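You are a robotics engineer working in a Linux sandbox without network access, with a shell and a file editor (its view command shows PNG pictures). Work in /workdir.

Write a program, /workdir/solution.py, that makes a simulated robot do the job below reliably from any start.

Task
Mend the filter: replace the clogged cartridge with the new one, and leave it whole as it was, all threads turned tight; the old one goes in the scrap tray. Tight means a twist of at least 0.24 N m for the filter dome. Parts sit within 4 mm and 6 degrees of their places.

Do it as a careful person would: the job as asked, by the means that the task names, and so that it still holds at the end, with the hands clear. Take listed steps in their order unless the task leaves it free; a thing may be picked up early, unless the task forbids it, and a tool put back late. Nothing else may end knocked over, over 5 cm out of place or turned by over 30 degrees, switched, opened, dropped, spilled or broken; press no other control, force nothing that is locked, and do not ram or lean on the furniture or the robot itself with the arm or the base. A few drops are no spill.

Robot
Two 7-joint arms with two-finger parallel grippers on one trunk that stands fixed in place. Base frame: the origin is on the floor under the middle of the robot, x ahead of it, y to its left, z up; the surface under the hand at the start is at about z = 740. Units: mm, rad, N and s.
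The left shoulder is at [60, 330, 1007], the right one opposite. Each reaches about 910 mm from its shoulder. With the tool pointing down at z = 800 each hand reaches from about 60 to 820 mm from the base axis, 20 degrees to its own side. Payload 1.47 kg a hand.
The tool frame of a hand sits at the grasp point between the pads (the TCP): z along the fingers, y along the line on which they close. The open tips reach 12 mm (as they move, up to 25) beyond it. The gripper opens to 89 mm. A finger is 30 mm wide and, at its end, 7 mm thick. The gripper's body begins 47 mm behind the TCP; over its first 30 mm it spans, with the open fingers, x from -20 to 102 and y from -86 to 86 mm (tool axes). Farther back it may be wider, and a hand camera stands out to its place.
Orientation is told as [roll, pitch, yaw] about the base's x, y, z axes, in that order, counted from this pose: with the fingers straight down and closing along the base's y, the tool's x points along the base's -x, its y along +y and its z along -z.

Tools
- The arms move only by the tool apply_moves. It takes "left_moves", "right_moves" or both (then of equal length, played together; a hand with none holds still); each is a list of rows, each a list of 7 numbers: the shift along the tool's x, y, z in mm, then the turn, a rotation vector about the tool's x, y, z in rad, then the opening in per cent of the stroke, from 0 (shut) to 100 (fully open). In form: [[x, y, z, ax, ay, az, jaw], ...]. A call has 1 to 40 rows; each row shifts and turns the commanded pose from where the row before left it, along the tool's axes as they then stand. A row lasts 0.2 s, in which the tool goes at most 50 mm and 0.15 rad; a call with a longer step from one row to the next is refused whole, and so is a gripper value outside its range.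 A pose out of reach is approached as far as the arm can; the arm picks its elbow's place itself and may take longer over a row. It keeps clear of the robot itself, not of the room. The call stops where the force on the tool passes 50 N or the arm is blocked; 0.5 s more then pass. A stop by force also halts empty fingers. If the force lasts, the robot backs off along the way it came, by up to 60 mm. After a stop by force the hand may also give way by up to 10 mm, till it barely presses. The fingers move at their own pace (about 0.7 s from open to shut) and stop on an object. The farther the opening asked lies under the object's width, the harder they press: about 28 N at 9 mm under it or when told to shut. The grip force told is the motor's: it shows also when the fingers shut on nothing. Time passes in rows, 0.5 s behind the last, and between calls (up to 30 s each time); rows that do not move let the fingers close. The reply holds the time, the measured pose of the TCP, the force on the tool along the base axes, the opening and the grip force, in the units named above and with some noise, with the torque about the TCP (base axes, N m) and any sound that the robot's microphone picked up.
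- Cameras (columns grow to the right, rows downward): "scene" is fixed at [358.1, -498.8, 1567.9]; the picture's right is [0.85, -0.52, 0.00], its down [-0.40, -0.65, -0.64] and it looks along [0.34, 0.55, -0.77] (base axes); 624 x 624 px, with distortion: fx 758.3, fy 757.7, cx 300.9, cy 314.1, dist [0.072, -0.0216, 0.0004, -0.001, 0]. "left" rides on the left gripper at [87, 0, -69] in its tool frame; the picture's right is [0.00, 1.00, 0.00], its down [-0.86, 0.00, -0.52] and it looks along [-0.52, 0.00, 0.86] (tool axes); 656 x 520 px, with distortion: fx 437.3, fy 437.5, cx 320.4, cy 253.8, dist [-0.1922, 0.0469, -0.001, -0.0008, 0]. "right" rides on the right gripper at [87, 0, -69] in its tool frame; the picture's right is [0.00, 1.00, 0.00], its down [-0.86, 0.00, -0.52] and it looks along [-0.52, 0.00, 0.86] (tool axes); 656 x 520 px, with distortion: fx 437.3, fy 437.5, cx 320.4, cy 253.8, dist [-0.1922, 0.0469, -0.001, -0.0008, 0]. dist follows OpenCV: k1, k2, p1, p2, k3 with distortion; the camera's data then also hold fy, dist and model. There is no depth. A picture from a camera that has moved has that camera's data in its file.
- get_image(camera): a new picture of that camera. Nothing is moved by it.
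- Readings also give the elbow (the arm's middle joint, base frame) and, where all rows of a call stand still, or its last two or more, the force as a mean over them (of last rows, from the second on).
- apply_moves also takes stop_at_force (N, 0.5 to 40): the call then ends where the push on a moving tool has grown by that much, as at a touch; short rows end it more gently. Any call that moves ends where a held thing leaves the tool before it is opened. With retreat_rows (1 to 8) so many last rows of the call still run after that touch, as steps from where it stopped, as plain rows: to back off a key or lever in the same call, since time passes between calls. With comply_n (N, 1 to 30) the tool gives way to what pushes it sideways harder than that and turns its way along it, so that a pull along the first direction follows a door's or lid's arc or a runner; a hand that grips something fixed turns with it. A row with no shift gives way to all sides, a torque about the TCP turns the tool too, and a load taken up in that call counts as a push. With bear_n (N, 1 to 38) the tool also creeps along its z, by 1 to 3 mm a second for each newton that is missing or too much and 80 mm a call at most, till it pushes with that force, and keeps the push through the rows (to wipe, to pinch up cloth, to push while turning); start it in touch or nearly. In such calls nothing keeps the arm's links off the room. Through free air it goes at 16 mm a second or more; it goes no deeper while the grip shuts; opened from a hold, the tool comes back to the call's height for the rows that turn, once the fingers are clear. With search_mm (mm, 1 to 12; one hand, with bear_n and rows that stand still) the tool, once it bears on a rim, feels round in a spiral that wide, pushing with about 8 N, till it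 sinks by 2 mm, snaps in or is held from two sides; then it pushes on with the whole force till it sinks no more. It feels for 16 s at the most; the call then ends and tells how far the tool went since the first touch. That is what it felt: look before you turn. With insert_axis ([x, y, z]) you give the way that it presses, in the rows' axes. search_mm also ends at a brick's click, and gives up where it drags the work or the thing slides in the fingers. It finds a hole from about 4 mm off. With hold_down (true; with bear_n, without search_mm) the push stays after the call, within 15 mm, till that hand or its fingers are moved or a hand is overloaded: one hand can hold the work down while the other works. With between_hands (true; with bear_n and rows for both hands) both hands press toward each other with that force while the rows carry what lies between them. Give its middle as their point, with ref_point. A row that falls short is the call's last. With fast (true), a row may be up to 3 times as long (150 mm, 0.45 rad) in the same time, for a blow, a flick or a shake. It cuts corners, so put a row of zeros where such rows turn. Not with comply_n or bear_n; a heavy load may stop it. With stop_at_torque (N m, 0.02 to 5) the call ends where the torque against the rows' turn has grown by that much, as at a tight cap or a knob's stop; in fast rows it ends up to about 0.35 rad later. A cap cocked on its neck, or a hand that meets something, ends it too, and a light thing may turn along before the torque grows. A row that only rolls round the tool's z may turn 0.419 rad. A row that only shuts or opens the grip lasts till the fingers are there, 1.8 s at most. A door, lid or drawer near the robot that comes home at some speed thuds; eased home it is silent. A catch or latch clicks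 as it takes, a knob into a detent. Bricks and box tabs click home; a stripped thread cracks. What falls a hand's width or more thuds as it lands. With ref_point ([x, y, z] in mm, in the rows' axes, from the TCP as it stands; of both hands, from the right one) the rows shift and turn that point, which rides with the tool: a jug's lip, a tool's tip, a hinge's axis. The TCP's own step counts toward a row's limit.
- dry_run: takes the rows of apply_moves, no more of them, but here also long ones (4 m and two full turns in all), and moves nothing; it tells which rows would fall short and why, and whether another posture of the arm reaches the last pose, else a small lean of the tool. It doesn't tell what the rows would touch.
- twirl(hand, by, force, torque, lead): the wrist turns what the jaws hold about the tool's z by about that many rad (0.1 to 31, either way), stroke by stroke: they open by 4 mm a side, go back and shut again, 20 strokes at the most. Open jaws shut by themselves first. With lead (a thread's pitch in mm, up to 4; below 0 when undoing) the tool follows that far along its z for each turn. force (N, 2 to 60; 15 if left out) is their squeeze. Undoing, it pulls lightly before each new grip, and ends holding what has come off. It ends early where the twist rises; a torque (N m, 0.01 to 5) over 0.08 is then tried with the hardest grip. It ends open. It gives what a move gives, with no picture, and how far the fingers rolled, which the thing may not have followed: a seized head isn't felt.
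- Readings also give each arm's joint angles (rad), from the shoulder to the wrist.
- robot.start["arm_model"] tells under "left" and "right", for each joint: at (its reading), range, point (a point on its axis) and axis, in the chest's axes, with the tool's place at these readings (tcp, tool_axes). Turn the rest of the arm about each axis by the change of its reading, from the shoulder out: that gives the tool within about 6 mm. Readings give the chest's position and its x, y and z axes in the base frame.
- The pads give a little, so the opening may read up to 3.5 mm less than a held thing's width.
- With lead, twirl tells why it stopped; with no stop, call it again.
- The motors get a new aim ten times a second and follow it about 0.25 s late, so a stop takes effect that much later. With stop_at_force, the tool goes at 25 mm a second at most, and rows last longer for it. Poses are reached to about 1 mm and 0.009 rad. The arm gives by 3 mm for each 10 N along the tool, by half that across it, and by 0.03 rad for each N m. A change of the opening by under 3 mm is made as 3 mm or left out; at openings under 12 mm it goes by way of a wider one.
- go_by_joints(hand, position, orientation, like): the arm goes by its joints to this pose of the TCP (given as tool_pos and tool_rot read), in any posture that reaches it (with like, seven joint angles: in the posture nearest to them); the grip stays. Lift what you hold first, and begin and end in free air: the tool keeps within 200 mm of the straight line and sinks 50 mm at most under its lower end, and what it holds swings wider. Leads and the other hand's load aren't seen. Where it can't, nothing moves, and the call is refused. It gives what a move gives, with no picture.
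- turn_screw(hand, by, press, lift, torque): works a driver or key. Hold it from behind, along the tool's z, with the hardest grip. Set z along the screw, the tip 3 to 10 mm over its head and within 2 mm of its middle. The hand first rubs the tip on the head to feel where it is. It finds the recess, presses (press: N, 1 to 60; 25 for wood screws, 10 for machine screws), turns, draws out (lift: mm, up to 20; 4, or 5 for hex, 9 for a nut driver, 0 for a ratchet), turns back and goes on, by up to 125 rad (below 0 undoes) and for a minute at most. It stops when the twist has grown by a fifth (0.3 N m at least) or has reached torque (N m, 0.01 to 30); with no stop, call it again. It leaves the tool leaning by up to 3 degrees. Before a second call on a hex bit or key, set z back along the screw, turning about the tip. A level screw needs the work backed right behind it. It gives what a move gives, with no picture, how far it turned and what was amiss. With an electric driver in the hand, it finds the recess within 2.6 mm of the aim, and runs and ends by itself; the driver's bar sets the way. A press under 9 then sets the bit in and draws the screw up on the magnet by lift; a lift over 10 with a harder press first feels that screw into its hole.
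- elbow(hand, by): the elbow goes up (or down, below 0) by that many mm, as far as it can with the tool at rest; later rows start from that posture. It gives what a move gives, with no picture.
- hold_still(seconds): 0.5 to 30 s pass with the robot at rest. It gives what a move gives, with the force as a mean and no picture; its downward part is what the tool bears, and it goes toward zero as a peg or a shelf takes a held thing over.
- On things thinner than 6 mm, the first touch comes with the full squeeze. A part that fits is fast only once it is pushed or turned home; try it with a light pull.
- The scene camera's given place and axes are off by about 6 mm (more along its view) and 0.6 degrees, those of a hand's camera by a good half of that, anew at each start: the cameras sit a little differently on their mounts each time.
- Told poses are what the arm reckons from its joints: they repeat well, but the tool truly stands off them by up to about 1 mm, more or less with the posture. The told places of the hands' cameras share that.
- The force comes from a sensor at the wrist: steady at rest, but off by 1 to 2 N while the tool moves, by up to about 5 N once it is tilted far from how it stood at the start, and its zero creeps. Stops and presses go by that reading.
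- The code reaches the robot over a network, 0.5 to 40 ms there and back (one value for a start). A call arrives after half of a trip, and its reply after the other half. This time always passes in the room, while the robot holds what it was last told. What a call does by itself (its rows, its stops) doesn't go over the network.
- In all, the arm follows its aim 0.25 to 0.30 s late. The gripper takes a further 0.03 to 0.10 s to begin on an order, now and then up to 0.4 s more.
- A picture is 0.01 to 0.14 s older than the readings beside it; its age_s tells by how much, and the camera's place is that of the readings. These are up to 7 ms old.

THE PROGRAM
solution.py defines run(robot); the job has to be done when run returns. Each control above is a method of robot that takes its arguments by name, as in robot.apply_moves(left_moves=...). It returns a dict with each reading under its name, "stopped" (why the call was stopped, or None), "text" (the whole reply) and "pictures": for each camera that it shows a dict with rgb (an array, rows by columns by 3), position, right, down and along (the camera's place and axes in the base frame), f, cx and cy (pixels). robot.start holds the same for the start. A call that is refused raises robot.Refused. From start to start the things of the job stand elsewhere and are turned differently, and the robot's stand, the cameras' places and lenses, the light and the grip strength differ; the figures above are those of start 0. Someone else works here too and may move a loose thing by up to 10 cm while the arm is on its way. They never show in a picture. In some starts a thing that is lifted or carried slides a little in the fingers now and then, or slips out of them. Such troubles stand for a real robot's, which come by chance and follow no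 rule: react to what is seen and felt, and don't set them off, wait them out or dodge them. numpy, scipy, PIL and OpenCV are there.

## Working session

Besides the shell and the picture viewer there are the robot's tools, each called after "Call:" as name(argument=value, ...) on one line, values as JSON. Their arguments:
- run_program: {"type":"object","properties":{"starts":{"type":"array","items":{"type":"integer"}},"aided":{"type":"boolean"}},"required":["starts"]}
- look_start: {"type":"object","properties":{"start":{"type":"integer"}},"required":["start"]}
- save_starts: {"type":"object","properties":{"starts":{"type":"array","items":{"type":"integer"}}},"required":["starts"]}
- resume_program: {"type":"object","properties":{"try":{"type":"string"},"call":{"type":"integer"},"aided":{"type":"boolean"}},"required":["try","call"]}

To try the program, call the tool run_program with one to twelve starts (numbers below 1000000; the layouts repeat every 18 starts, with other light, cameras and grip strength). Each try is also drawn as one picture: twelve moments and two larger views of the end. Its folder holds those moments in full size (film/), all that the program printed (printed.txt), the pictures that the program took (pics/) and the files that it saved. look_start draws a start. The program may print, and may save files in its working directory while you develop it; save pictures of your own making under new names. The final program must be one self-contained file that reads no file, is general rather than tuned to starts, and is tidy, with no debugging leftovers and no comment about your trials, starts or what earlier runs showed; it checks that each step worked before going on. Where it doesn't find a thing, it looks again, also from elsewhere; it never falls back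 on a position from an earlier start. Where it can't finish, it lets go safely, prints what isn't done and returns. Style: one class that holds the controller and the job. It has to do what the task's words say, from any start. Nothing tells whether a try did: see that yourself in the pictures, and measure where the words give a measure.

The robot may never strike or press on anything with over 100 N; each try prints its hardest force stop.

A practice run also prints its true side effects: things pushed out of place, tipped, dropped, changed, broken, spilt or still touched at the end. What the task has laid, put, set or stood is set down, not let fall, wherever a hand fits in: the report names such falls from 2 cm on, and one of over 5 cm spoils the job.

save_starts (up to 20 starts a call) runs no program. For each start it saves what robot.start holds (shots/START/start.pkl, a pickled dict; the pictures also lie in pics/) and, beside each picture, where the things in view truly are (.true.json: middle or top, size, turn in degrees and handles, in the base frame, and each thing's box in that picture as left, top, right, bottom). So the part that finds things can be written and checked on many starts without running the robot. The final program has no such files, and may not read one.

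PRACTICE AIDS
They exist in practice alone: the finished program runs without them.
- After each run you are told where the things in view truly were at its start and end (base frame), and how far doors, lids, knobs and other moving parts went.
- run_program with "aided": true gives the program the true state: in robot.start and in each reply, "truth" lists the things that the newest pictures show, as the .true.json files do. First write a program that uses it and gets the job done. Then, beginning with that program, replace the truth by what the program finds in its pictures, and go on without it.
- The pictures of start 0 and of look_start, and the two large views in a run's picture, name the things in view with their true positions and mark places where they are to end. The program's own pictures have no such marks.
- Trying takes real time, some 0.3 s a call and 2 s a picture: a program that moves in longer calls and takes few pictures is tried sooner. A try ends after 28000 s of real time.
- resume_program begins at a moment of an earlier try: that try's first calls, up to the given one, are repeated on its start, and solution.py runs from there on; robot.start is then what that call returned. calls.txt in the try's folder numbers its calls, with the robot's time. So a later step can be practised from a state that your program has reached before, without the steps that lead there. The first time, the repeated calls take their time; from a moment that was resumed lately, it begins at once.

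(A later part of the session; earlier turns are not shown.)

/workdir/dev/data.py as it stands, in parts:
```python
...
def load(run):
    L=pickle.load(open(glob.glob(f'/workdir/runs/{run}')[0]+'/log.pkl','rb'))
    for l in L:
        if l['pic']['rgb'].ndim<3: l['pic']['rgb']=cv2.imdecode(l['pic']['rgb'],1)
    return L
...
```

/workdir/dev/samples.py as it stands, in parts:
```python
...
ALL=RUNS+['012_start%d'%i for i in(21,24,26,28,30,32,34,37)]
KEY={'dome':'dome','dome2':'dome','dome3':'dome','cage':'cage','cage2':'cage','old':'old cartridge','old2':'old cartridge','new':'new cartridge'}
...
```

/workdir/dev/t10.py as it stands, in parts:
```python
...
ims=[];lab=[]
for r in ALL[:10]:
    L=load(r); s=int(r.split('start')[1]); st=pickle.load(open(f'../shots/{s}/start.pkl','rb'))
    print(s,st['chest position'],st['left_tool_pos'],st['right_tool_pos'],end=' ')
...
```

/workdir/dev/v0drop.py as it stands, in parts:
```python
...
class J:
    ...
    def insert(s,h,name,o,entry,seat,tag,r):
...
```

View /workdir/v/a.png

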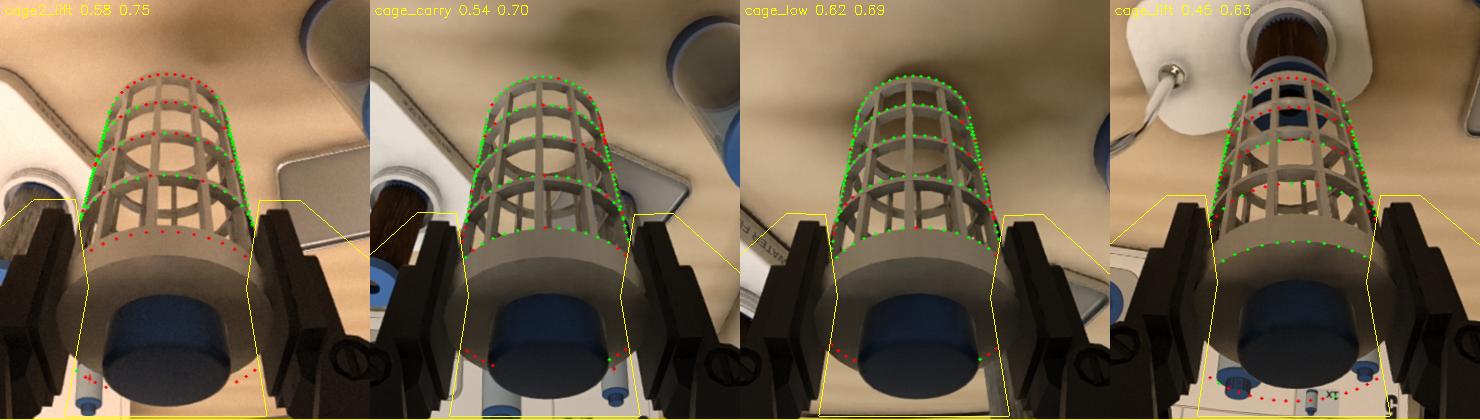

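```bash
cd /workdir/dev && sed -i "s/for r in ALL\[:10\]/for r in ALL[:8]+ALL[10:11]/; s/s=int(r.split('start')\[1\])/s=int(r.split('start')[1])%18/; s/ALL\[:8\]+ALL\[10:11\]/ALL[:8]/" t10.py && python3 t10.py >/dev/null
```

```text
(no output)
```

View /workdir/v/a.png

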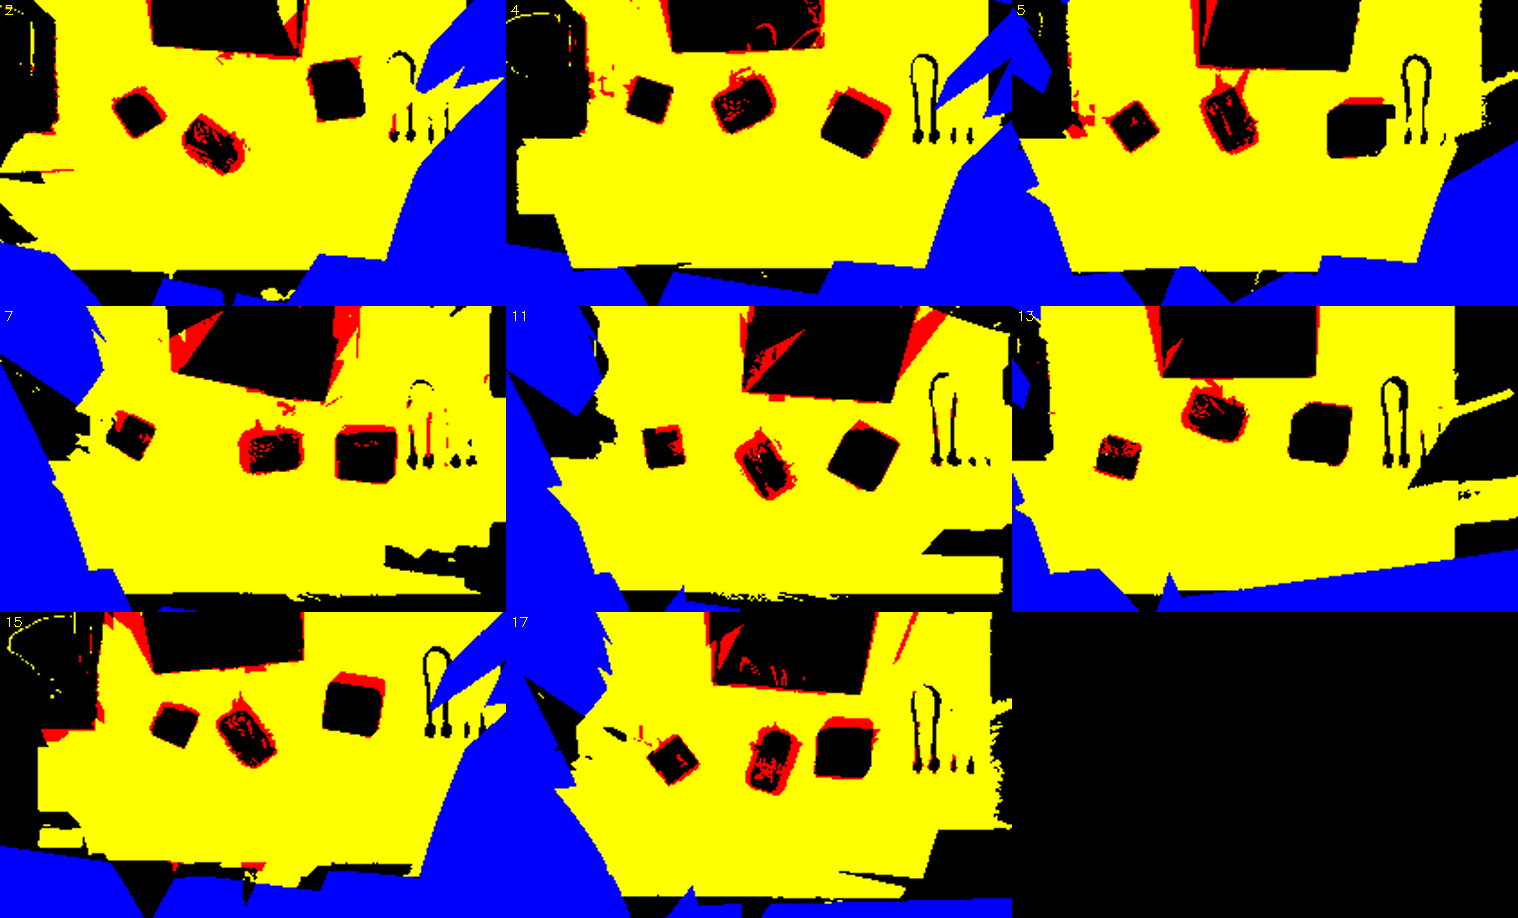

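```bash
cd /workdir && tail -22 runs/010_start2/calls.txt | cut -c1-220; tail -30 runs/010_start2/printed.txt | cut -c1-330; cat runs/010_start2/*.txt | grep -i -A3 "side eff" | head; ls runs/010_start2
```

```text
146 269.9 s apply_moves
147 271.1 s apply_moves
148 271.1 s get_image
149 272.7 s apply_moves
150 275.9 s apply_moves
151 275.9 s get_image
152 278.2 s apply_moves
153 278.2 s get_image
154 279.8 s apply_moves
155 279.8 s get_image
156 283.4 s apply_moves
157 284.6 s apply_moves
158 284.7 s get_image
159 287.0 s apply_moves
160 287.0 s get_image
161 357.8 s twirl
162 359.4 s apply_moves
163 361.0 s apply_moves
164 362.6 s apply_moves
165 364.0 s apply_moves
166 364.0 s get_image
167 366.2 s apply_moves
to dome3 264.5 aim [508.0, 350.0, 950.0, 0.0, 0.0, 0.14] err [-0.3, -0.4, -1.4, -0.004, -0.002, -0.0] F [0.0, 0.5, -0.1] gap 88.3 q [2.1, -2.4] el [132.0, 553.0, 1190.0]  []
 265.7 aim [508.0, 350.0, 928.0, 0.0, 0.0, 0.14] err [-0.3, -0.4, -1.2, -0.004, -0.002, -0.0] F [0.0, 0.2, -0.6] gap 88.3 q [2.1, -2.3] el [135.0, 558.0, 1183.0]  []
PIC dome3_hover left [('cage', [597.0, 127.0, 816.0], 0), ('clogged', [730.0, -235.0, 794.0], 0), ('dome', [508.0, 350.0, 816.0], 0), ('new', [597.0, 128.0, 814.0], 0), ('tray', [729.0, -235.0, 760.0], 0), ('filter', [577.0, 86.0, 810.0], 0)]
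down 267.5 aim [508.0, 350.0, 898.0, 0.0, 0.0, 0.14] err [-0.2, -0.2, -1.3, -0.004, -0.002, -0.0] F [0.4, 0.2, 0.2] gap 60.5 q [2.2, -2.3] el [139.0, 562.0, 1176.0]  []
 trim 268.7 aim [508.0, 350.0, 898.0, 0.0, 0.0, 0.14] err [-0.3, -0.2, -0.3, -0.004, -0.002, -0.0] F [0.5, 0.3, 0.1] gap 60.5 q [2.2, -2.3] el [139.0, 561.0, 1177.0]  []
 trim 269.9 aim [508.0, 350.0, 898.0, 0.0, 0.0, 0.14] err [0.3, 0.5, 0.0, 0.003, 0.005, -0.001] F [0.1, 0.3, 0.0] gap 60.5 q [2.1, -2.3] el [141.0, 560.0, 1177.0]  []
 trim 271.1 aim [508.0, 350.0, 898.0, 0.0, 0.0, 0.14] err [-0.3, -0.4, -0.2, -0.003, -0.002, -0.001] F [0.0, 0.3, -0.1] gap 60.5 q [2.2, -2.3] el [139.0, 561.0, 1177.0]  []
PIC dome3_pre left [('cage', [597.0, 127.0, 816.0], 0), ('clogged', [730.0, -235.0, 794.0], 0), ('dome', [508.0, 350.0, 816.0], 0), ('new', [597.0, 128.0, 814.0], 0), ('tray', [729.0, -235.0, 760.0], 0), ('filter', [577.0, 86.0, 810.0], 0)]
shut 272.7 aim [508.0, 350.0, 898.0, 0.0, 0.0, 0.14] err [-0.2, -0.2, -0.1, -0.003, -0.002, -0.001] F [0.0, 0.4, 0.0] gap 37.5 q [2.2, -2.3] el [139.0, 561.0, 1177.0]  []
lift 275.9 aim [508.0, 350.0, 1050.0, 0.0, 0.0, 0.14] err [-0.6, -0.5, 0.0, -0.001, -0.002, -0.001] F [-0.1, 0.6, -1.6] gap 37.5 q [1.9, -2.4] el [131.0, 531.0, 1215.0]  []
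PIC dome3_lift left [('cage', [597.0, 127.0, 816.0], 0), ('clogged', [730.0, -235.0, 794.0], 0), ('dome', [508.0, 349.0, 969.0], 0), ('new', [597.0, 128.0, 814.0], 0), ('tray', [729.0, -235.0, 760.0], 0), ('stopper', [597.0, 127.0, 865.0], 0), ('filter', [577.0, 86.0, 810.0], 0)]
 278.2 aim [572.0, 193.0, 1050.0, 0.0, 0.0, 0.14] err [-0.1, -0.6, -0.2, -0.003, -0.002, -0.001] F [0.3, 0.5, -1.3] gap 37.5 q [1.5, -2.3] el [232.0, 438.0, 1225.0]  []
PIC dome3_side left [('cage', [597.0, 127.0, 816.0], 0), ('clogged', [730.0, -235.0, 794.0], 0), ('dome', [572.0, 192.0, 968.0], 0), ('new', [597.0, 128.0, 814.0], 0), ('tray', [729.0, -235.0, 760.0], 0), ('stopper', [597.0, 127.0, 865.0], 0), ('filter', [577.0, 86.0, 810.0], 0)]
 279.8 aim [597.0, 128.0, 1050.0, 0.0, 0.0, 0.14] err [-0.4, -0.7, -0.6, -0.003, -0.002, -0.001] F [-0.1, 0.6, -1.2] gap 37.5 q [1.3, -2.2] el [270.0, 386.0, 1210.0]  []
PIC dome3_over left [('cage', [597.0, 127.0, 816.0], 0), ('clogged', [730.0, -235.0, 794.0], 0), ('dome', [597.0, 127.0, 968.0], 0), ('new', [597.0, 128.0, 814.0], 0), ('tray', [729.0, -235.0, 760.0], 0), ('stopper', [597.0, 127.0, 865.0], 0), ('filter', [577.0, 86.0, 810.0], 0)]
 283.4 aim [597.0, 128.0, 953.0, 0.0, 0.0, 0.14] err [-0.3, -0.7, -0.6, -0.001, -0.002, -0.001] F [0.1, 0.3, -1.1] gap 37.5 q [1.6, -2.1] el [280.0, 413.0, 1189.0]  []
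 trim 284.6 aim [597.0, 128.0, 953.0, 0.0, 0.0, 0.14] err [0.3, 0.2, 0.0, -0.001, -0.002, -0.001] F [0.2, 0.2, -1.4] gap 37.5 q [1.6, -2.1] el [280.0, 414.0, 1189.0]  []
PIC dome3_low left [('cage', [597.0, 127.0, 816.0], 0), ('clogged', [730.0, -235.0, 794.0], 0), ('dome', [598.0, 128.0, 872.0], 0), ('new', [597.0, 128.0, 814.0], 0), ('tray', [729.0, -235.0, 760.0], 0), ('stopper', [597.0, 127.0, 865.0], 0), ('filter', [577.0, 86.0, 810.0], 0)]
insert 287.0 aim [597.0, 128.0, 932.1, 0.0, 0.0, 0.14] err [-0.2, 1.1, 0.0, -0.007, -0.001, -0.0] F [-1.3, 0.9, -1.9] gap 37.5 q [1.6, -2.1] el [283.0, 419.0, 1183.0] stopped in row 9 (left hand): the force on the tool changed by as much as was asked; the c []
PIC dome3_seated left [('cage', [597.0, 127.0, 816.0], 0), ('clogged', [730.0, -235.0, 794.0], 0), ('dome', [597.0, 128.0, 851.0], 0), ('new', [597.0, 128.0, 814.0], 0), ('tray', [729.0, -235.0, 760.0], 0), ('filter', [577.0, 86.0, 810.0], 0)]
twirl 357.8 aim [606.1, 127.2, 926.0, 0.0, -0.01, 1.06] err [0.0, 0.0, 0.0, 0.0, 0.0, 0.0] F [0.2, 0.0, -0.4] gap 56.7 q [1.6, -1.2] el [294.0, 416.0, 1170.0] the twist at the wrist rose to the torque asked for ['fingers rolled: 15.499', 'strokes: 7']
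 359.4 aim [606.1, 127.2, 926.0, 0.0, -0.01, 1.06] err [0.0, 0.0, 0.0, 0.0, 0.0, -0.002] F [0.3, -0.2, -0.3] gap 37.5 q [1.6, -1.2] el [294.0, 416.0, 1170.0]  []
TORQUE [-0.04, 0.05, 0.41]
 362.6 aim [606.1, 127.2, 926.0, 0.0, -0.01, 1.06] err [0.0, -0.1, 0.0, 0.0, 0.0, -0.061] F [0.2, 0.2, -0.2] gap 88.3 q [1.6, -1.2] el [295.0, 417.0, 1168.0]  []
 364.0 aim [606.1, 127.2, 971.0, 0.0, -0.01, 1.06] err [-0.2, -0.5, 0.2, 0.0, 0.0, -0.061] F [0.1, 0.0, -0.5] gap 88.3 q [1.5, -1.3] el [289.0, 408.0, 1181.0]  []
PIC end left [('cage', [605.0, 125.0, 816.0], 0), ('clogged', [730.0, -235.0, 794.0], 0), ('dome', [605.0, 126.0, 841.0], 0), ('new', [605.0, 125.0, 814.0], 0), ('tray', [729.0, -235.0, 760.0], 0), ('filter', [575.0, 90.0, 810.0], 0)]
!!! SHORT chest axes: [[1.0, 0.0, 0.0], [0.0, 1.0, 0.0], [0.0, 0.0, 1.0]] []
 366.2 aim [456.6, 180.81, 1040.0, 0.0, -0.01, 1.06] err [3.496, 8.988, -0.4, 0.0, 0.0, -0.061] F [0.0, 0.6, -0.2] gap 88.3 q [2.0, -1.2] el [180.0, 501.0, 1219.0]  []
RESULT stop short
                                                                                                                                                                                                                                                                                                                                          
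calls.txt
film
film.png
log.pkl
pics
printed.txt
solution.py
```

```bash
cd /workdir && cat > solution.py <<'E'
import numpy as np
def brief(r,tag):
    print('==',tag,{k:v for k,v in r.items() if k in('t','stopped','left_tool_pos','left_tool_rot','left_wrist_force','left_ft_torque','left_finger_gap') or not k.startswith(('left','right','chest','text','pictures','truth'))})
    print('   ',[x for x in r['text'].split('\n') if not x.startswith(('left_','right_','chest','t:'))])
def dome(robot):
    print([(t['name'],t['centre']) for t in robot.get_image(camera='left')['truth'] if t['name'] in('filter dome','water filter')])
def run(robot):
    r=robot.dry_run(left_moves=[[0,0,-50,0,0,0,0],[-100,0,0,0,0,0,0]]); print(r)
    r=robot.dry_run(left_moves=[[0,0,-50,0,0,0,0],[-400,0,0,0,0,0,0]]); print(r)
    r=robot.dry_run(left_moves=[[0,0,-50,0,0,0,0],[150,0,0,0,0,1.5,0]]); print(r)
    r=robot.dry_run(left_moves=[[0,0,-50,0,0,0,0],[150,0,0,0,0,-2.8,0],[0,0,0,0,1.2,0,0]]); print(r)
    r=robot.dry_run(left_moves=[[0,0,-50,0,0,0,0],[150,0,0,0,0,-2.8,0],[0,0,0,0,-1.2,0,0]]); print(r)
    brief(robot.apply_moves(left_moves=[[2,1.5,0,0,0,0,0],[0]*7,[0]*7]),'off')
    brief(robot.apply_moves(left_moves=[[0,0,3,0,0,0,0]]*10,stop_at_force=3),'touch'); dome(robot)
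    brief(robot.apply_moves(left_moves=[[0]*7]*3,bear_n=6,search_mm=4),'search'); dome(robot)
    brief(robot.apply_moves(left_moves=[[0]*7]*3,bear_n=6,search_mm=4),'search again'); dome(robot)
    brief(robot.twirl(hand='left',by=22.,force=20,torque=.08,lead=4),'twirl'); dome(robot)
    brief(robot.apply_moves(left_moves=[[0]*7]*3),'shut')
    for k in range(3):
        brief(robot.apply_moves(left_moves=[[0,0,0,0,0,.03,0]]*30,stop_at_torque=.1),'turn'); dome(robot)
    brief(robot.hold_still(seconds=.5),'still')
    brief(robot.apply_moves(left_moves=[[0]*6+[100]]*3),'open');dome(robot)
    print(' '*3000)
E
```

```text
(no output)
```

Call:
resume_program(try="010_start2", call=158, aided=true)

```text
start 2: the program ran to its end; ended at 402 s after 24 calls; force stops 1, the hardest at 52 N; side effects: none; picture: runs/013_start2/film.png
truly, at the start (base frame, mm): water filter middle [577.0, 86.0, 810.0], turned -126.0 degrees; new cartridge middle [672.0, 311.0, 794.0], turned 123.0 degrees; cartridge cage middle [597.0, 128.0, 816.0], turned -126.0 degrees; filter dome middle [597.0, 128.0, 841.0], turned -126.0 degrees; clogged cartridge middle [597.0, 128.0, 814.0], turned -126.0 degrees; scrap top [729.0, -235.0, 744.0], turned -82.0 degrees; steel dish middle [672.0, 311.0, 745.0], turned -57.0 degrees
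truly, at the end (base frame, mm): water filter middle [573.0, 116.0, 810.0], turned -135.0 degrees; new cartridge middle [600.0, 155.0, 814.0], turned 96.0 degrees; cartridge cage middle [599.0, 156.0, 816.0], turned -134.0 degrees; filter dome middle [600.0, 155.0, 842.0], turned 113.0 degrees; clogged cartridge middle [730.0, -235.0, 794.0], turned -148.0 degrees; scrap top [729.0, -235.0, 744.0], turned -82.0 degrees; steel dish middle [672.0, 311.0, 745.0], turned -57.0 degrees; network plug middle [616.0, -388.0, 746.0], turned 90.0 degrees; filter leaflet middle [934.0, 61.0, 873.0], turned -94.0 degrees; bottom letter boxes door middle [597.0, -556.0, 1070.0], turned to 0.0 degrees (shut 0.0, open 105.0); scrap tray middle [729.0, -235.0, 760.0], turned -82.0 degrees; network plug middle [616.0, -432.0, 746.0], turned 90.0 degrees; power plug middle [618.0, -488.0, 745.0], turned 90.0 degrees; blue network lead middle [748.0, -410.0, 743.0]
truly, parts that move: bottom letter boxes door turns from 0 (shut) to 105 (open) degrees: 0 at the start, 0 to 0 on the way, 0 at the end
```

```bash
cd /workdir && cut -c1-900 runs/013_start2/printed.txt
```

```text
{'stopped': None, 'text': 'every row is in reach', 'every row is in reach': '', 'truth': [{'name': 'water filter', 'centre': [577.0, 86.0, 810.0], 'size': [202.0, 127.0, 141.0], 'yaw': -126.0, 'tilt': 0, 'foot_top_z': [740.0, 881.0]}, {'name': 'new cartridge', 'centre': [597.0, 128.0, 814.0], 'size': [42.0, 40.0, 100.0], 'yaw': 104.0, 'tilt': 0, 'foot_top_z': [764.0, 864.0]}, {'name': 'cartridge cage', 'centre': [597.0, 127.0, 816.0], 'size': [51.0, 51.0, 101.0], 'yaw': -126.0, 'tilt': 0, 'foot_top_z': [766.0, 867.0]}, {'name': 'sealing stopper', 'centre': [597.0, 127.0, 865.0], 'size': [28.0, 28.0, 28.0], 'yaw':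 -126.0, 'tilt': 0, 'foot_top_z': [851.0, 879.0]}, {'name': 'filter dome', 'centre': [598.0, 128.0, 872.0], 'size': [72.0, 72.0, 153.0], 'yaw': -173.0, 'tilt': 0, 'foot_top_z': [795.0, 949.0]}, {'name': 'clogged cartridge', 'centre': [730.0, -235.0, 794.0], 'size': [42.0, 40.0, 1
{'stopped': None, 'text': 'left hand would fall short: row 2 (row 2: joint 1 at its end (1 is at the shoulder); short by 291.0 mm and 0.0 rad; no clear posture reaches the last pose from here)', 'left hand would fall short': 'row 2 (row 2: joint 1 at its end (1 is at the shoulder); short by 291.0 mm and 0.0 rad; no clear posture reaches the last pose from here)', 'truth': [{'name': 'water filter', 'centre': [577.0, 86.0, 810.0], 'size': [202.0, 127.0, 141.0], 'yaw': -126.0, 'tilt': 0, 'foot_top_z': [740.0, 881.0]}, {'name': 'new cartridge', 'centre': [597.0, 128.0, 814.0], 'size': [42.0, 40.0, 100.0], 'yaw': 104.0, 'tilt': 0, 'foot_top_z': [764.0, 864.0]}, {'name': 'cartridge cage', 'centre': [597.0, 127.0, 816.0], 'size': [51.0, 51.0, 101.0], 'yaw': -126.0, 'tilt': 0, 'foot_top_z': [766.0, 867.0]}, {'name': 'sealing stopper', 'centre': [597.0, 127.0, 865.0], 'size': [28.0, 28.0, 28.0], 
{'stopped': None, 'text': 'every row is in reach', 'every row is in reach': '', 'truth': [{'name': 'water filter', 'centre': [577.0, 86.0, 810.0], 'size': [202.0, 127.0, 141.0], 'yaw': -126.0, 'tilt': 0, 'foot_top_z': [740.0, 881.0]}, {'name': 'new cartridge', 'centre': [597.0, 128.0, 814.0], 'size': [42.0, 40.0, 100.0], 'yaw': 104.0, 'tilt': 0, 'foot_top_z': [764.0, 864.0]}, {'name': 'cartridge cage', 'centre': [597.0, 127.0, 816.0], 'size': [51.0, 51.0, 101.0], 'yaw': -126.0, 'tilt': 0, 'foot_top_z': [766.0, 867.0]}, {'name': 'sealing stopper', 'centre': [597.0, 127.0, 865.0], 'size': [28.0, 28.0, 28.0], 'yaw':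 -126.0, 'tilt': 0, 'foot_top_z': [851.0, 879.0]}, {'name': 'filter dome', 'centre': [598.0, 128.0, 872.0], 'size': [72.0, 72.0, 153.0], 'yaw': -173.0, 'tilt': 0, 'foot_top_z': [795.0, 949.0]}, {'name': 'clogged cartridge', 'centre': [730.0, -235.0, 794.0], 'size': [42.0, 40.0, 1
{'stopped': None, 'text': 'every row is in reach', 'every row is in reach': '', 'truth': [{'name': 'water filter', 'centre': [577.0, 86.0, 810.0], 'size': [202.0, 127.0, 141.0], 'yaw': -126.0, 'tilt': 0, 'foot_top_z': [740.0, 881.0]}, {'name': 'new cartridge', 'centre': [597.0, 128.0, 814.0], 'size': [42.0, 40.0, 100.0], 'yaw': 104.0, 'tilt': 0, 'foot_top_z': [764.0, 864.0]}, {'name': 'cartridge cage', 'centre': [597.0, 127.0, 816.0], 'size': [51.0, 51.0, 101.0], 'yaw': -126.0, 'tilt': 0, 'foot_top_z': [766.0, 867.0]}, {'name': 'sealing stopper', 'centre': [597.0, 127.0, 865.0], 'size': [28.0, 28.0, 28.0], 'yaw': -126.0, 'tilt': 0, 'foot_top_z': [851.0, 879.0]}, {'name': 'filter dome', 'centre': [598.0, 128.0, 872.0], 'size': [72.0, 72.0, 153.0], 'yaw': -173.0, 'tilt': 0, 'foot_top_z': [795.0, 949.0]}, {'name': 'clogged cartridge', 'centre': [730.0, -235.0, 794.0], 'size': [42.0, 40.0, 1
{'stopped': None, 'text': 'left hand would fall short: row 3 (row 3: the arm is stretched; short by 0.0 mm and 0.087 rad; no clear posture reaches the last pose from here; it does with the tool turned by [-0.105, -0.506, 0.0] rad about the base axes)', 'left hand would fall short': 'row 3 (row 3: the arm is stretched; short by 0.0 mm and 0.087 rad; no clear posture reaches the last pose from here; it does with the tool turned by [-0.105, -0.506, 0.0] rad about the base axes)', 'truth': [{'name': 'water filter', 'centre': [577.0, 86.0, 810.0], 'size': [202.0, 127.0, 141.0], 'yaw': -126.0, 'tilt': 0, 'foot_top_z':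 [740.0, 881.0]}, {'name': 'new cartridge', 'centre': [597.0, 128.0, 814.0], 'size': [42.0, 40.0, 100.0], 'yaw': 104.0, 'tilt': 0, 'foot_top_z': [764.0, 864.0]}, {'name': 'cartridge cage', 'centre': [597.0, 127.0, 816.0], 'size': [51.0, 51.0, 101.0], 'yaw': -126.0, 'tilt': 0, 'foo
== off {'stopped': None, 't': 286.0, 'left_tool_pos': [594.7, 129.4, 952.6], 'left_tool_rot': [-0.002, -0.002, 0.14], 'left_wrist_force': [0.2, 0.4, -1.3], 'left_ft_torque': [-0.07, 0.04, 0.0], 'left_finger_gap': 37.5}
    ["left joints allow a turn about the tool's z of: [1.047, -5.411]"]
== touch {'stopped': "stopped in row 9 (left hand): the force on the tool changed by as much as was asked; the commanded pose now lies on the row's line, as far along as the tool got", 't': 288.3, 'left_tool_pos': [595.3, 129.8, 934.9], 'left_tool_rot': [-0.004, -0.002, 0.14], 'left_wrist_force': [0.0, 0.4, 0.5], 'left_ft_torque': [-0.08, 0.03, 0.01], 'left_finger_gap': 37.5, 'stopped in row 9 (left hand)': "the force on the tool changed by as much as was asked; the commanded pose now lies on the row's line, as far along as the tool got"}
    ["left joints allow a turn about the tool's z of: [1.047, -5.411]", "stopped in row 9 (left hand): the force on the tool changed by as much as was asked; the commanded pose now lies on the row's line, as far along as the tool got"]
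[('water filter', [577.0, 86.0, 810.0]), ('filter dome', [596.0, 130.0, 854.0])]
== search {'stopped': None, 't': 305.5, 'left_tool_pos': [598.6, 131.0, 932.2], 'left_tool_rot': [-0.005, 0.002, 0.171], 'left_wrist_force': [-2.0, -0.1, 5.8], 'left_ft_torque': [-0.15, 0.07, -0.02], 'left_finger_gap': 37.5, 'the left tool went since the first touch': [3.4, 1.3, -2.8]}
    ["left joints allow a turn about the tool's z of: [1.047, -5.411]", 'the left tool went since the first touch: [3.4, 1.3, -2.8]']
[('water filter', [581.0, 87.0, 810.0]), ('filter dome', [599.0, 131.0, 851.0])]
== search again {'stopped': None, 't': 316.6, 'left_tool_pos': [601.5, 139.6, 933.7], 'left_tool_rot': [0.002, 0.009, 0.189], 'left_wrist_force': [-6.3, -0.8, 4.0], 'left_ft_torque': [-0.17, 0.3, -0.07], 'left_finger_gap': 37.5, 'the left tool went since the first touch': [2.7, 8.6, 1.7]}
    ["left joints allow a turn about the tool's z of: [1.047, -5.411]", 'the left tool went since the first touch: [2.7, 8.6, 1.7]']
[('water filter', [579.0, 96.0, 813.0]), ('filter dome', [599.0, 139.0, 853.0])]
== twirl {'stopped': None, 't': 380.3, 'left_tool_pos': [599.7, 150.3, 927.8], 'left_tool_rot': [-0.01, -0.004, -0.508], 'left_wrist_force': [0.0, 0.1, -0.1], 'left_ft_torque': [-0.02, 0.0, 0.0], 'left_finger_gap': 56.7, 'fingers rolled': 13.282, 'strokes': 6}
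    ['fingers rolled: 13.282', 'strokes: 6']
[('water filter', [571.0, 111.0, 810.0]), ('filter dome', [599.0, 149.0, 843.0])]
== shut {'stopped': None, 't': 382.0, 'left_tool_pos': [599.6, 150.0, 928.0], 'left_tool_rot': [-0.01, -0.004, -0.51], 'left_wrist_force': [-0.5, -0.5, 0.0], 'left_ft_torque': [-0.05, -0.01, -0.02], 'left_finger_gap': 37.5}
    ["left joints allow a turn about the tool's z of: [0.349, -6.109]"]
== turn {'stopped': None, 't': 390.2, 'left_tool_pos': [597.1, 157.5, 929.6], 'left_tool_rot': [-0.019, -0.021, -0.946], 'left_wrist_force': [1.3, -9.5, 16.1], 'left_ft_torque': [-0.23, -0.19, 0.01], 'left_finger_gap': 37.5}
    ["left joints allow a turn about the tool's z of: [0.0, -6.109]"]
[('water filter', [570.0, 115.0, 813.0]), ('filter dome', [597.0, 154.0, 844.0])]
== turn {'stopped': None, 't': 398.0, 'left_tool_pos': [594.6, 180.9, 926.6], 'left_tool_rot': [-0.068, -0.024, -0.909], 'left_wrist_force': [0.5, -17.4, 45.9], 'left_ft_torque': [-0.71, -0.2, -0.01], 'left_finger_gap': 37.2}
    ["left joints allow a turn about the tool's z of: [0.0, -6.109]"]
[('water filter', [572.0, 125.0, 822.0]), ('filter dome', [597.0, 168.0, 849.0])]
== turn {'stopped': 'stopped in row 3 (left hand): the force on the tool passed its limit at 52 N (the readings are from after the stop); the commanded pose is now the measured one', 't': 399.1, 'left_tool_pos': [593.9, 179.5, 926.1], 'left_tool_rot': [-0.058, -0.03, -0.914], 'left_wrist_force': [0.6, -3.6, -0.7], 'left_ft_torque': [0.04, -0.12, 0.01], 'left_finger_gap': 37.2, 'stops so far': '1, the hardest at 52 N', 'stopped in row 3 (left hand)': 'the force on the tool passed its limit at 52 N (the readings are from after the stop); the commanded pose is now the measured one'}
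    ["left joints allow a turn about the tool's z of: [0.0, -6.109]", 'stops so far: 1, the hardest at 52 N', 'stopped in row 3 (left hand): the force on the tool passed its limit at 52 N (the readings are from after the stop); the commanded pose is now the measured one']
[('water filter', [571.0, 126.0, 820.0]), ('filter dome', [597.0, 168.0, 848.0])]
== still {'stopped': None, 't': 400.2, 'left_tool_pos': [594.0, 179.7, 926.2], 'left_tool_rot': [-0.058, -0.03, -0.914], 'left_wrist_force': [0.7, -3.8, -0.6], 'left_ft_torque': [0.12, -0.14, 0.0], 'left_finger_gap': 37.2, 'stops so far': '1, the hardest at 52 N'}
    ['stops so far: 1, the hardest at 52 N']
== open {'stopped': None, 't': 401.8, 'left_tool_pos': [594.8, 182.2, 925.9], 'left_tool_rot': [-0.073, -0.03, -0.909], 'left_wrist_force': [0.1, 0.2, 0.0], 'left_ft_torque': [-0.04, 0.02, -0.01], 'left_finger_gap': 88.7, 'stops so far': '1, the hardest at 52 N'}
    ["left joints allow a turn about the tool's z of: [0.0, -6.109]", 'stops so far: 1, the hardest at 52 N']
[('water filter', [573.0, 116.0, 810.0]), ('filter dome', [600.0, 155.0, 842.0])]
                                                                                                                                                                                                                                                                                                                                                                                                                                                                                                                                                                                                                                                                                                                                                                                                                                                                                                                                    
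```

```bash
cd /workdir
grep -h "fingers rolled" runs/010_*/printed.txt runs/008_*/printed.txt | sed 's/ err.*gap/ gap/' | cut -c1-230; grep -h "left the tool" runs/010_*/printed.txt runs/008*/printed.txt | cut -c1-400
python3 - <<'E'
import sys; sys.path.insert(0,'dev')
from samples import *
for r in ALL[:10]:
    L=load(r); out=[]
    for l in L:
        if '_' in l['tag'] and l['cam']!='scene':
            k,w=l['tag'].split('_'); n=KEY.get(k.rstrip('234')); t=l['truth'].get(NM.get(n))
            if t and w in('pre','lift','carry','low','side','over'): out.append('%s:%d/%d'%(l['tag'] if w=='pre' else '',l['pose'][l['cam']][2]-t['centre'][2],t['tilt']))
    print(r,' '.join(out))
E
```

```text
twirl 87.5 aim [564.1, 1.0, 937.3, -0.0, -0.01, 5.33] gap 37.7 q [1.5, 2.6] el [183.0, 188.0, 1238.0] it has come off its thread and is still held ['fingers rolled: -17.977', 'strokes: 6']
twirl 90.1 aim [691.8, 161.5, 937.5, 0.01, 0.0, 5.3] gap 37.7 q [1.1, 2.8] el [313.0, 357.0, 1161.0] it has come off its thread and is still held ['fingers rolled: -17.628', 'strokes: 6']
twirl 358.1 aim [691.8, 161.5, 924.0, 0.0, -0.0, 1.28] gap 56.4 q [1.1, -1.2] el [330.0, 379.0, 1123.0] the twist at the wrist rose to the torque asked for ['fingers rolled: 15.359', 'strokes: 7']
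twirl 88.2 aim [665.5, 31.3, 937.4, -0.01, -0.0, 5.46] gap 37.5 q [0.9, 2.6] el [270.0, 190.0, 1164.0] it has come off its thread and is still held ['fingers rolled: -17.977', 'strokes: 6']
twirl 351.7 aim [665.2, 30.9, 923.9, 0.01, 0.0, 1.15] gap 56.8 q [0.9, -1.4] el [296.0, 239.0, 1164.0] the twist at the wrist rose to the torque asked for ['fingers rolled: 15.027', 'strokes: 7']
twirl 88.5 aim [549.2, -22.1, 938.3, -0.0, -0.0, 5.29] gap 37.8 q [1.5, 2.6] el [178.0, 183.0, 1237.0] it has come off its thread and is still held ['fingers rolled: -17.977', 'strokes: 6']
twirl 334.1 aim [548.9, -21.9, 923.2, 0.0, 0.0, 1.02] gap 55.7 q [1.5, -1.4] el [224.0, 243.0, 1239.0] the twist at the wrist rose to the torque asked for ['fingers rolled: 14.8', 'strokes: 7']
twirl 88.5 aim [597.3, 129.3, 939.1, 0.01, -0.01, 5.2] gap 37.2 q [1.6, 2.8] el [246.0, 369.0, 1236.0] it has come off its thread and is still held ['fingers rolled: -17.628', 'strokes: 6']
twirl 357.8 aim [606.1, 127.2, 926.0, 0.0, -0.01, 1.06] gap 56.7 q [1.6, -1.2] el [294.0, 416.0, 1170.0] the twist at the wrist rose to the torque asked for ['fingers rolled: 15.499', 'strokes: 7']
twirl 88.8 aim [686.7, 60.8, 939.7, 0.0, -0.01, 5.51] gap 37.5 q [0.9, 2.6] el [280.0, 197.0, 1157.0] it has come off its thread and is still held ['fingers rolled: -17.977', 'strokes: 6']
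twirl 93.6 aim [683.1, 113.2, 937.3, -0.0, -0.01, 5.58] gap 37.5 q [1.1, 2.6] el [265.0, 205.0, 1183.0] it has come off its thread and is still held ['fingers rolled: -17.977', 'strokes: 6']
twirl 91.5 aim [577.5, -20.1, 939.0, -0.0, -0.01, 5.33] gap 37.2 q [1.4, 2.6] el [200.0, 179.0, 1222.0] it has come off its thread and is still held ['fingers rolled: -17.977', 'strokes: 6']
twirl 328.6 aim [579.8, -19.1, 936.2, -0.0, 0.01, -0.29] gap 55.9 q [1.3, -2.7] el [261.0, 259.0, 1215.0]  ['fingers rolled: 15.882', 'strokes: 6']
twirl 88.3 aim [492.9, -61.0, 938.4, 0.0, 0.0, 5.18] gap 37.6 q [1.6, 2.6] it has come off its thread and is still held ['fingers rolled: -17.977', 'strokes: 6']
twirl 91.5 aim [735.7, 221.1, 937.5, 0.0, 0.0, 5.76] gap 37.7 q [0.8, 2.6] it has come off its thread and is still held ['fingers rolled: -17.977', 'strokes: 6']
twirl 409.9 aim [730.6, 226.3, 923.0, 0.0, 0.0, 1.46] gap 56.9 q [0.9, -1.5] the twist at the wrist rose to the torque asked for ['the right forearm leant on something, up to 12 N', 'hardest press of base, trunk or arm so far: 48 
 259.3 aim [518.07, 111.09, 1050.0, 0.0, 0.0, -0.08] err [0.435, 0.212, 0.7, 0.002, 0.005, -0.002] F [-0.4, 0.1, 0.4] gap 0.0 q [1.7, -2.8] el [131.0, 288.0, 1293.0] stopped in row 6 (left hand): the held thing left the tool; the commanded pose is now the  ['heard: thud']
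lift 244.1 aim [580.0, 140.0, 933.4, 0.0, 0.0, 0.09] err [0.2, 0.2, 0.0, 0.0, -0.002, -0.001] F [0.0, -0.5, -0.3] gap 0.0 q [1.7, -2.6] el [198.0, 305.0, 1269.0] stopped in row 7 (left hand): the held thing left the tool; the commanded pose is now the  []
lift 134.5 aim [682.0, 113.0, 984.8, 0.0, 0.0, 0.16] err [-0.2, 0.7, 0.0, -0.005, 0.003, 0.007] F [-0.1, 0.3, 0.0] gap 27.6 q [1.0, -2.7] el [279.0, 246.0, 1191.0] stopped in row 11 (left hand): the held thing left the tool; the commanded pose is now the ['heard: thud']
010_start2 dome_pre:81/0 :82/1 :85/1 :85/1 cage_pre:45/0 :45/0 :44/0 :44/0 old_pre:47/0 :47/1 :48/1 :48/1 old2_pre:48/0 :48/0 :49/0 :49/0 new_pre:48/0 :48/0 :48/0 :47/0 cage2_pre:46/0 :45/0 :45/0 :46/0 dome3_pre:81/0 :81/0 :81/0 :81/0 :81/0
010_start4 dome_pre:81/0 :82/5 :82/1 :82/1 cage_pre:46/0 :45/0 :45/0 :45/0 old_pre:48/0 :48/0 :48/0 :48/0 old2_pre:47/0 :47/0 :46/0 :47/0 new_pre:47/0 :48/0 :48/0 :47/0 cage2_pre:45/0 :167/92
010_start5 dome_pre:81/0 :81/2 :81/1 :80/1 cage_pre:45/0 :168/0 :169/0
010_start7 dome_pre:81/0 :82/1 :82/0 :82/1 cage_pre:45/0 :45/0 :45/0 :45/0 old2_pre:47/0 :47/0 :47/0 :46/0 new_pre:47/0 :48/0 :47/0 :48/0 cage2_pre:46/0 :45/0 :44/0 :45/0 dome3_pre:82/0 :81/0 :81/1 :81/0 :81/1
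010_start11 dome_pre:80/0 :82/0 :82/0 :83/0 cage_pre:46/0 :46/0 :46/0 :46/0 old2_pre:48/0 :48/1 :48/1 :48/1 new_pre:48/0 :48/0 :47/0 :48/1 cage2_pre:45/0 :44/0 :44/0 :45/1 dome3_pre:82/0 :82/0 :260/82
010_start13 dome_pre:81/0 :81/2 :81/0 :81/0 cage_pre:46/0 :46/0 :46/0 :45/0 old_pre:47/0 :48/1 :48/1 :47/0 old2_pre:48/0 :48/0 :48/0 :48/0 new_pre:47/0 :47/0 :47/0 :47/0 cage2_pre:45/0 :44/0 :45/0 :45/0 dome3_pre:81/0 :81/0 :81/2 :81/2 :81/1
010_start15 dome_pre:81/0 :81/5 :80/1 :80/1 cage_pre:45/0 :45/0 :46/0 :46/0 old_pre:47/0 :47/0 :47/0 :47/0 old2_pre:47/0 :48/0 :48/0 :48/0 new_pre:47/0 :47/0 :48/0 :47/0 cage2_pre:45/0 :44/0 :44/0 :44/0 dome3_pre:82/0 :82/0 :81/5 :81/5 :82/1
010_start17 dome_pre:80/0 :82/0 :83/0 :82/0 cage_pre:45/0 :45/0 :45/0 :45/0 old2_pre:47/0 :47/0 :48/0 :47/0 new_pre:48/0 :48/0 :48/0 :48/0 cage2_pre:45/0 :44/0 :45/0 :44/0 dome3_pre:82/0 :82/0 :81/0 :81/0 :81/0
008_start9 dome_pre:81/0 dome2_pre:83/0 :83/0 :83/0 :83/0 cage_pre:46/0 :46/0 :45/0 :45/0 old_pre:47/0 :47/0 :47/0 :47/0 old2_pre:48/0 :48/0 :47/0 :47/0 new_pre:47/0 :48/0 :48/0 :48/0 cage2_pre:45/0 :44/0 :45/0 :45/0 dome3_pre:84/0 :83/0 :84/0 :83/0 dome4_pre:81/0
008_start1 dome_pre:81/0 dome2_pre:81/0 :81/2 :81/2 :81/2 cage_pre:45/0 :45/0 :45/0 :45/0 old_pre:47/0 :47/0 :48/0 :47/0 old2_pre:47/0 :48/0 :48/0 :47/0 new_pre:93/0 :164/0
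```

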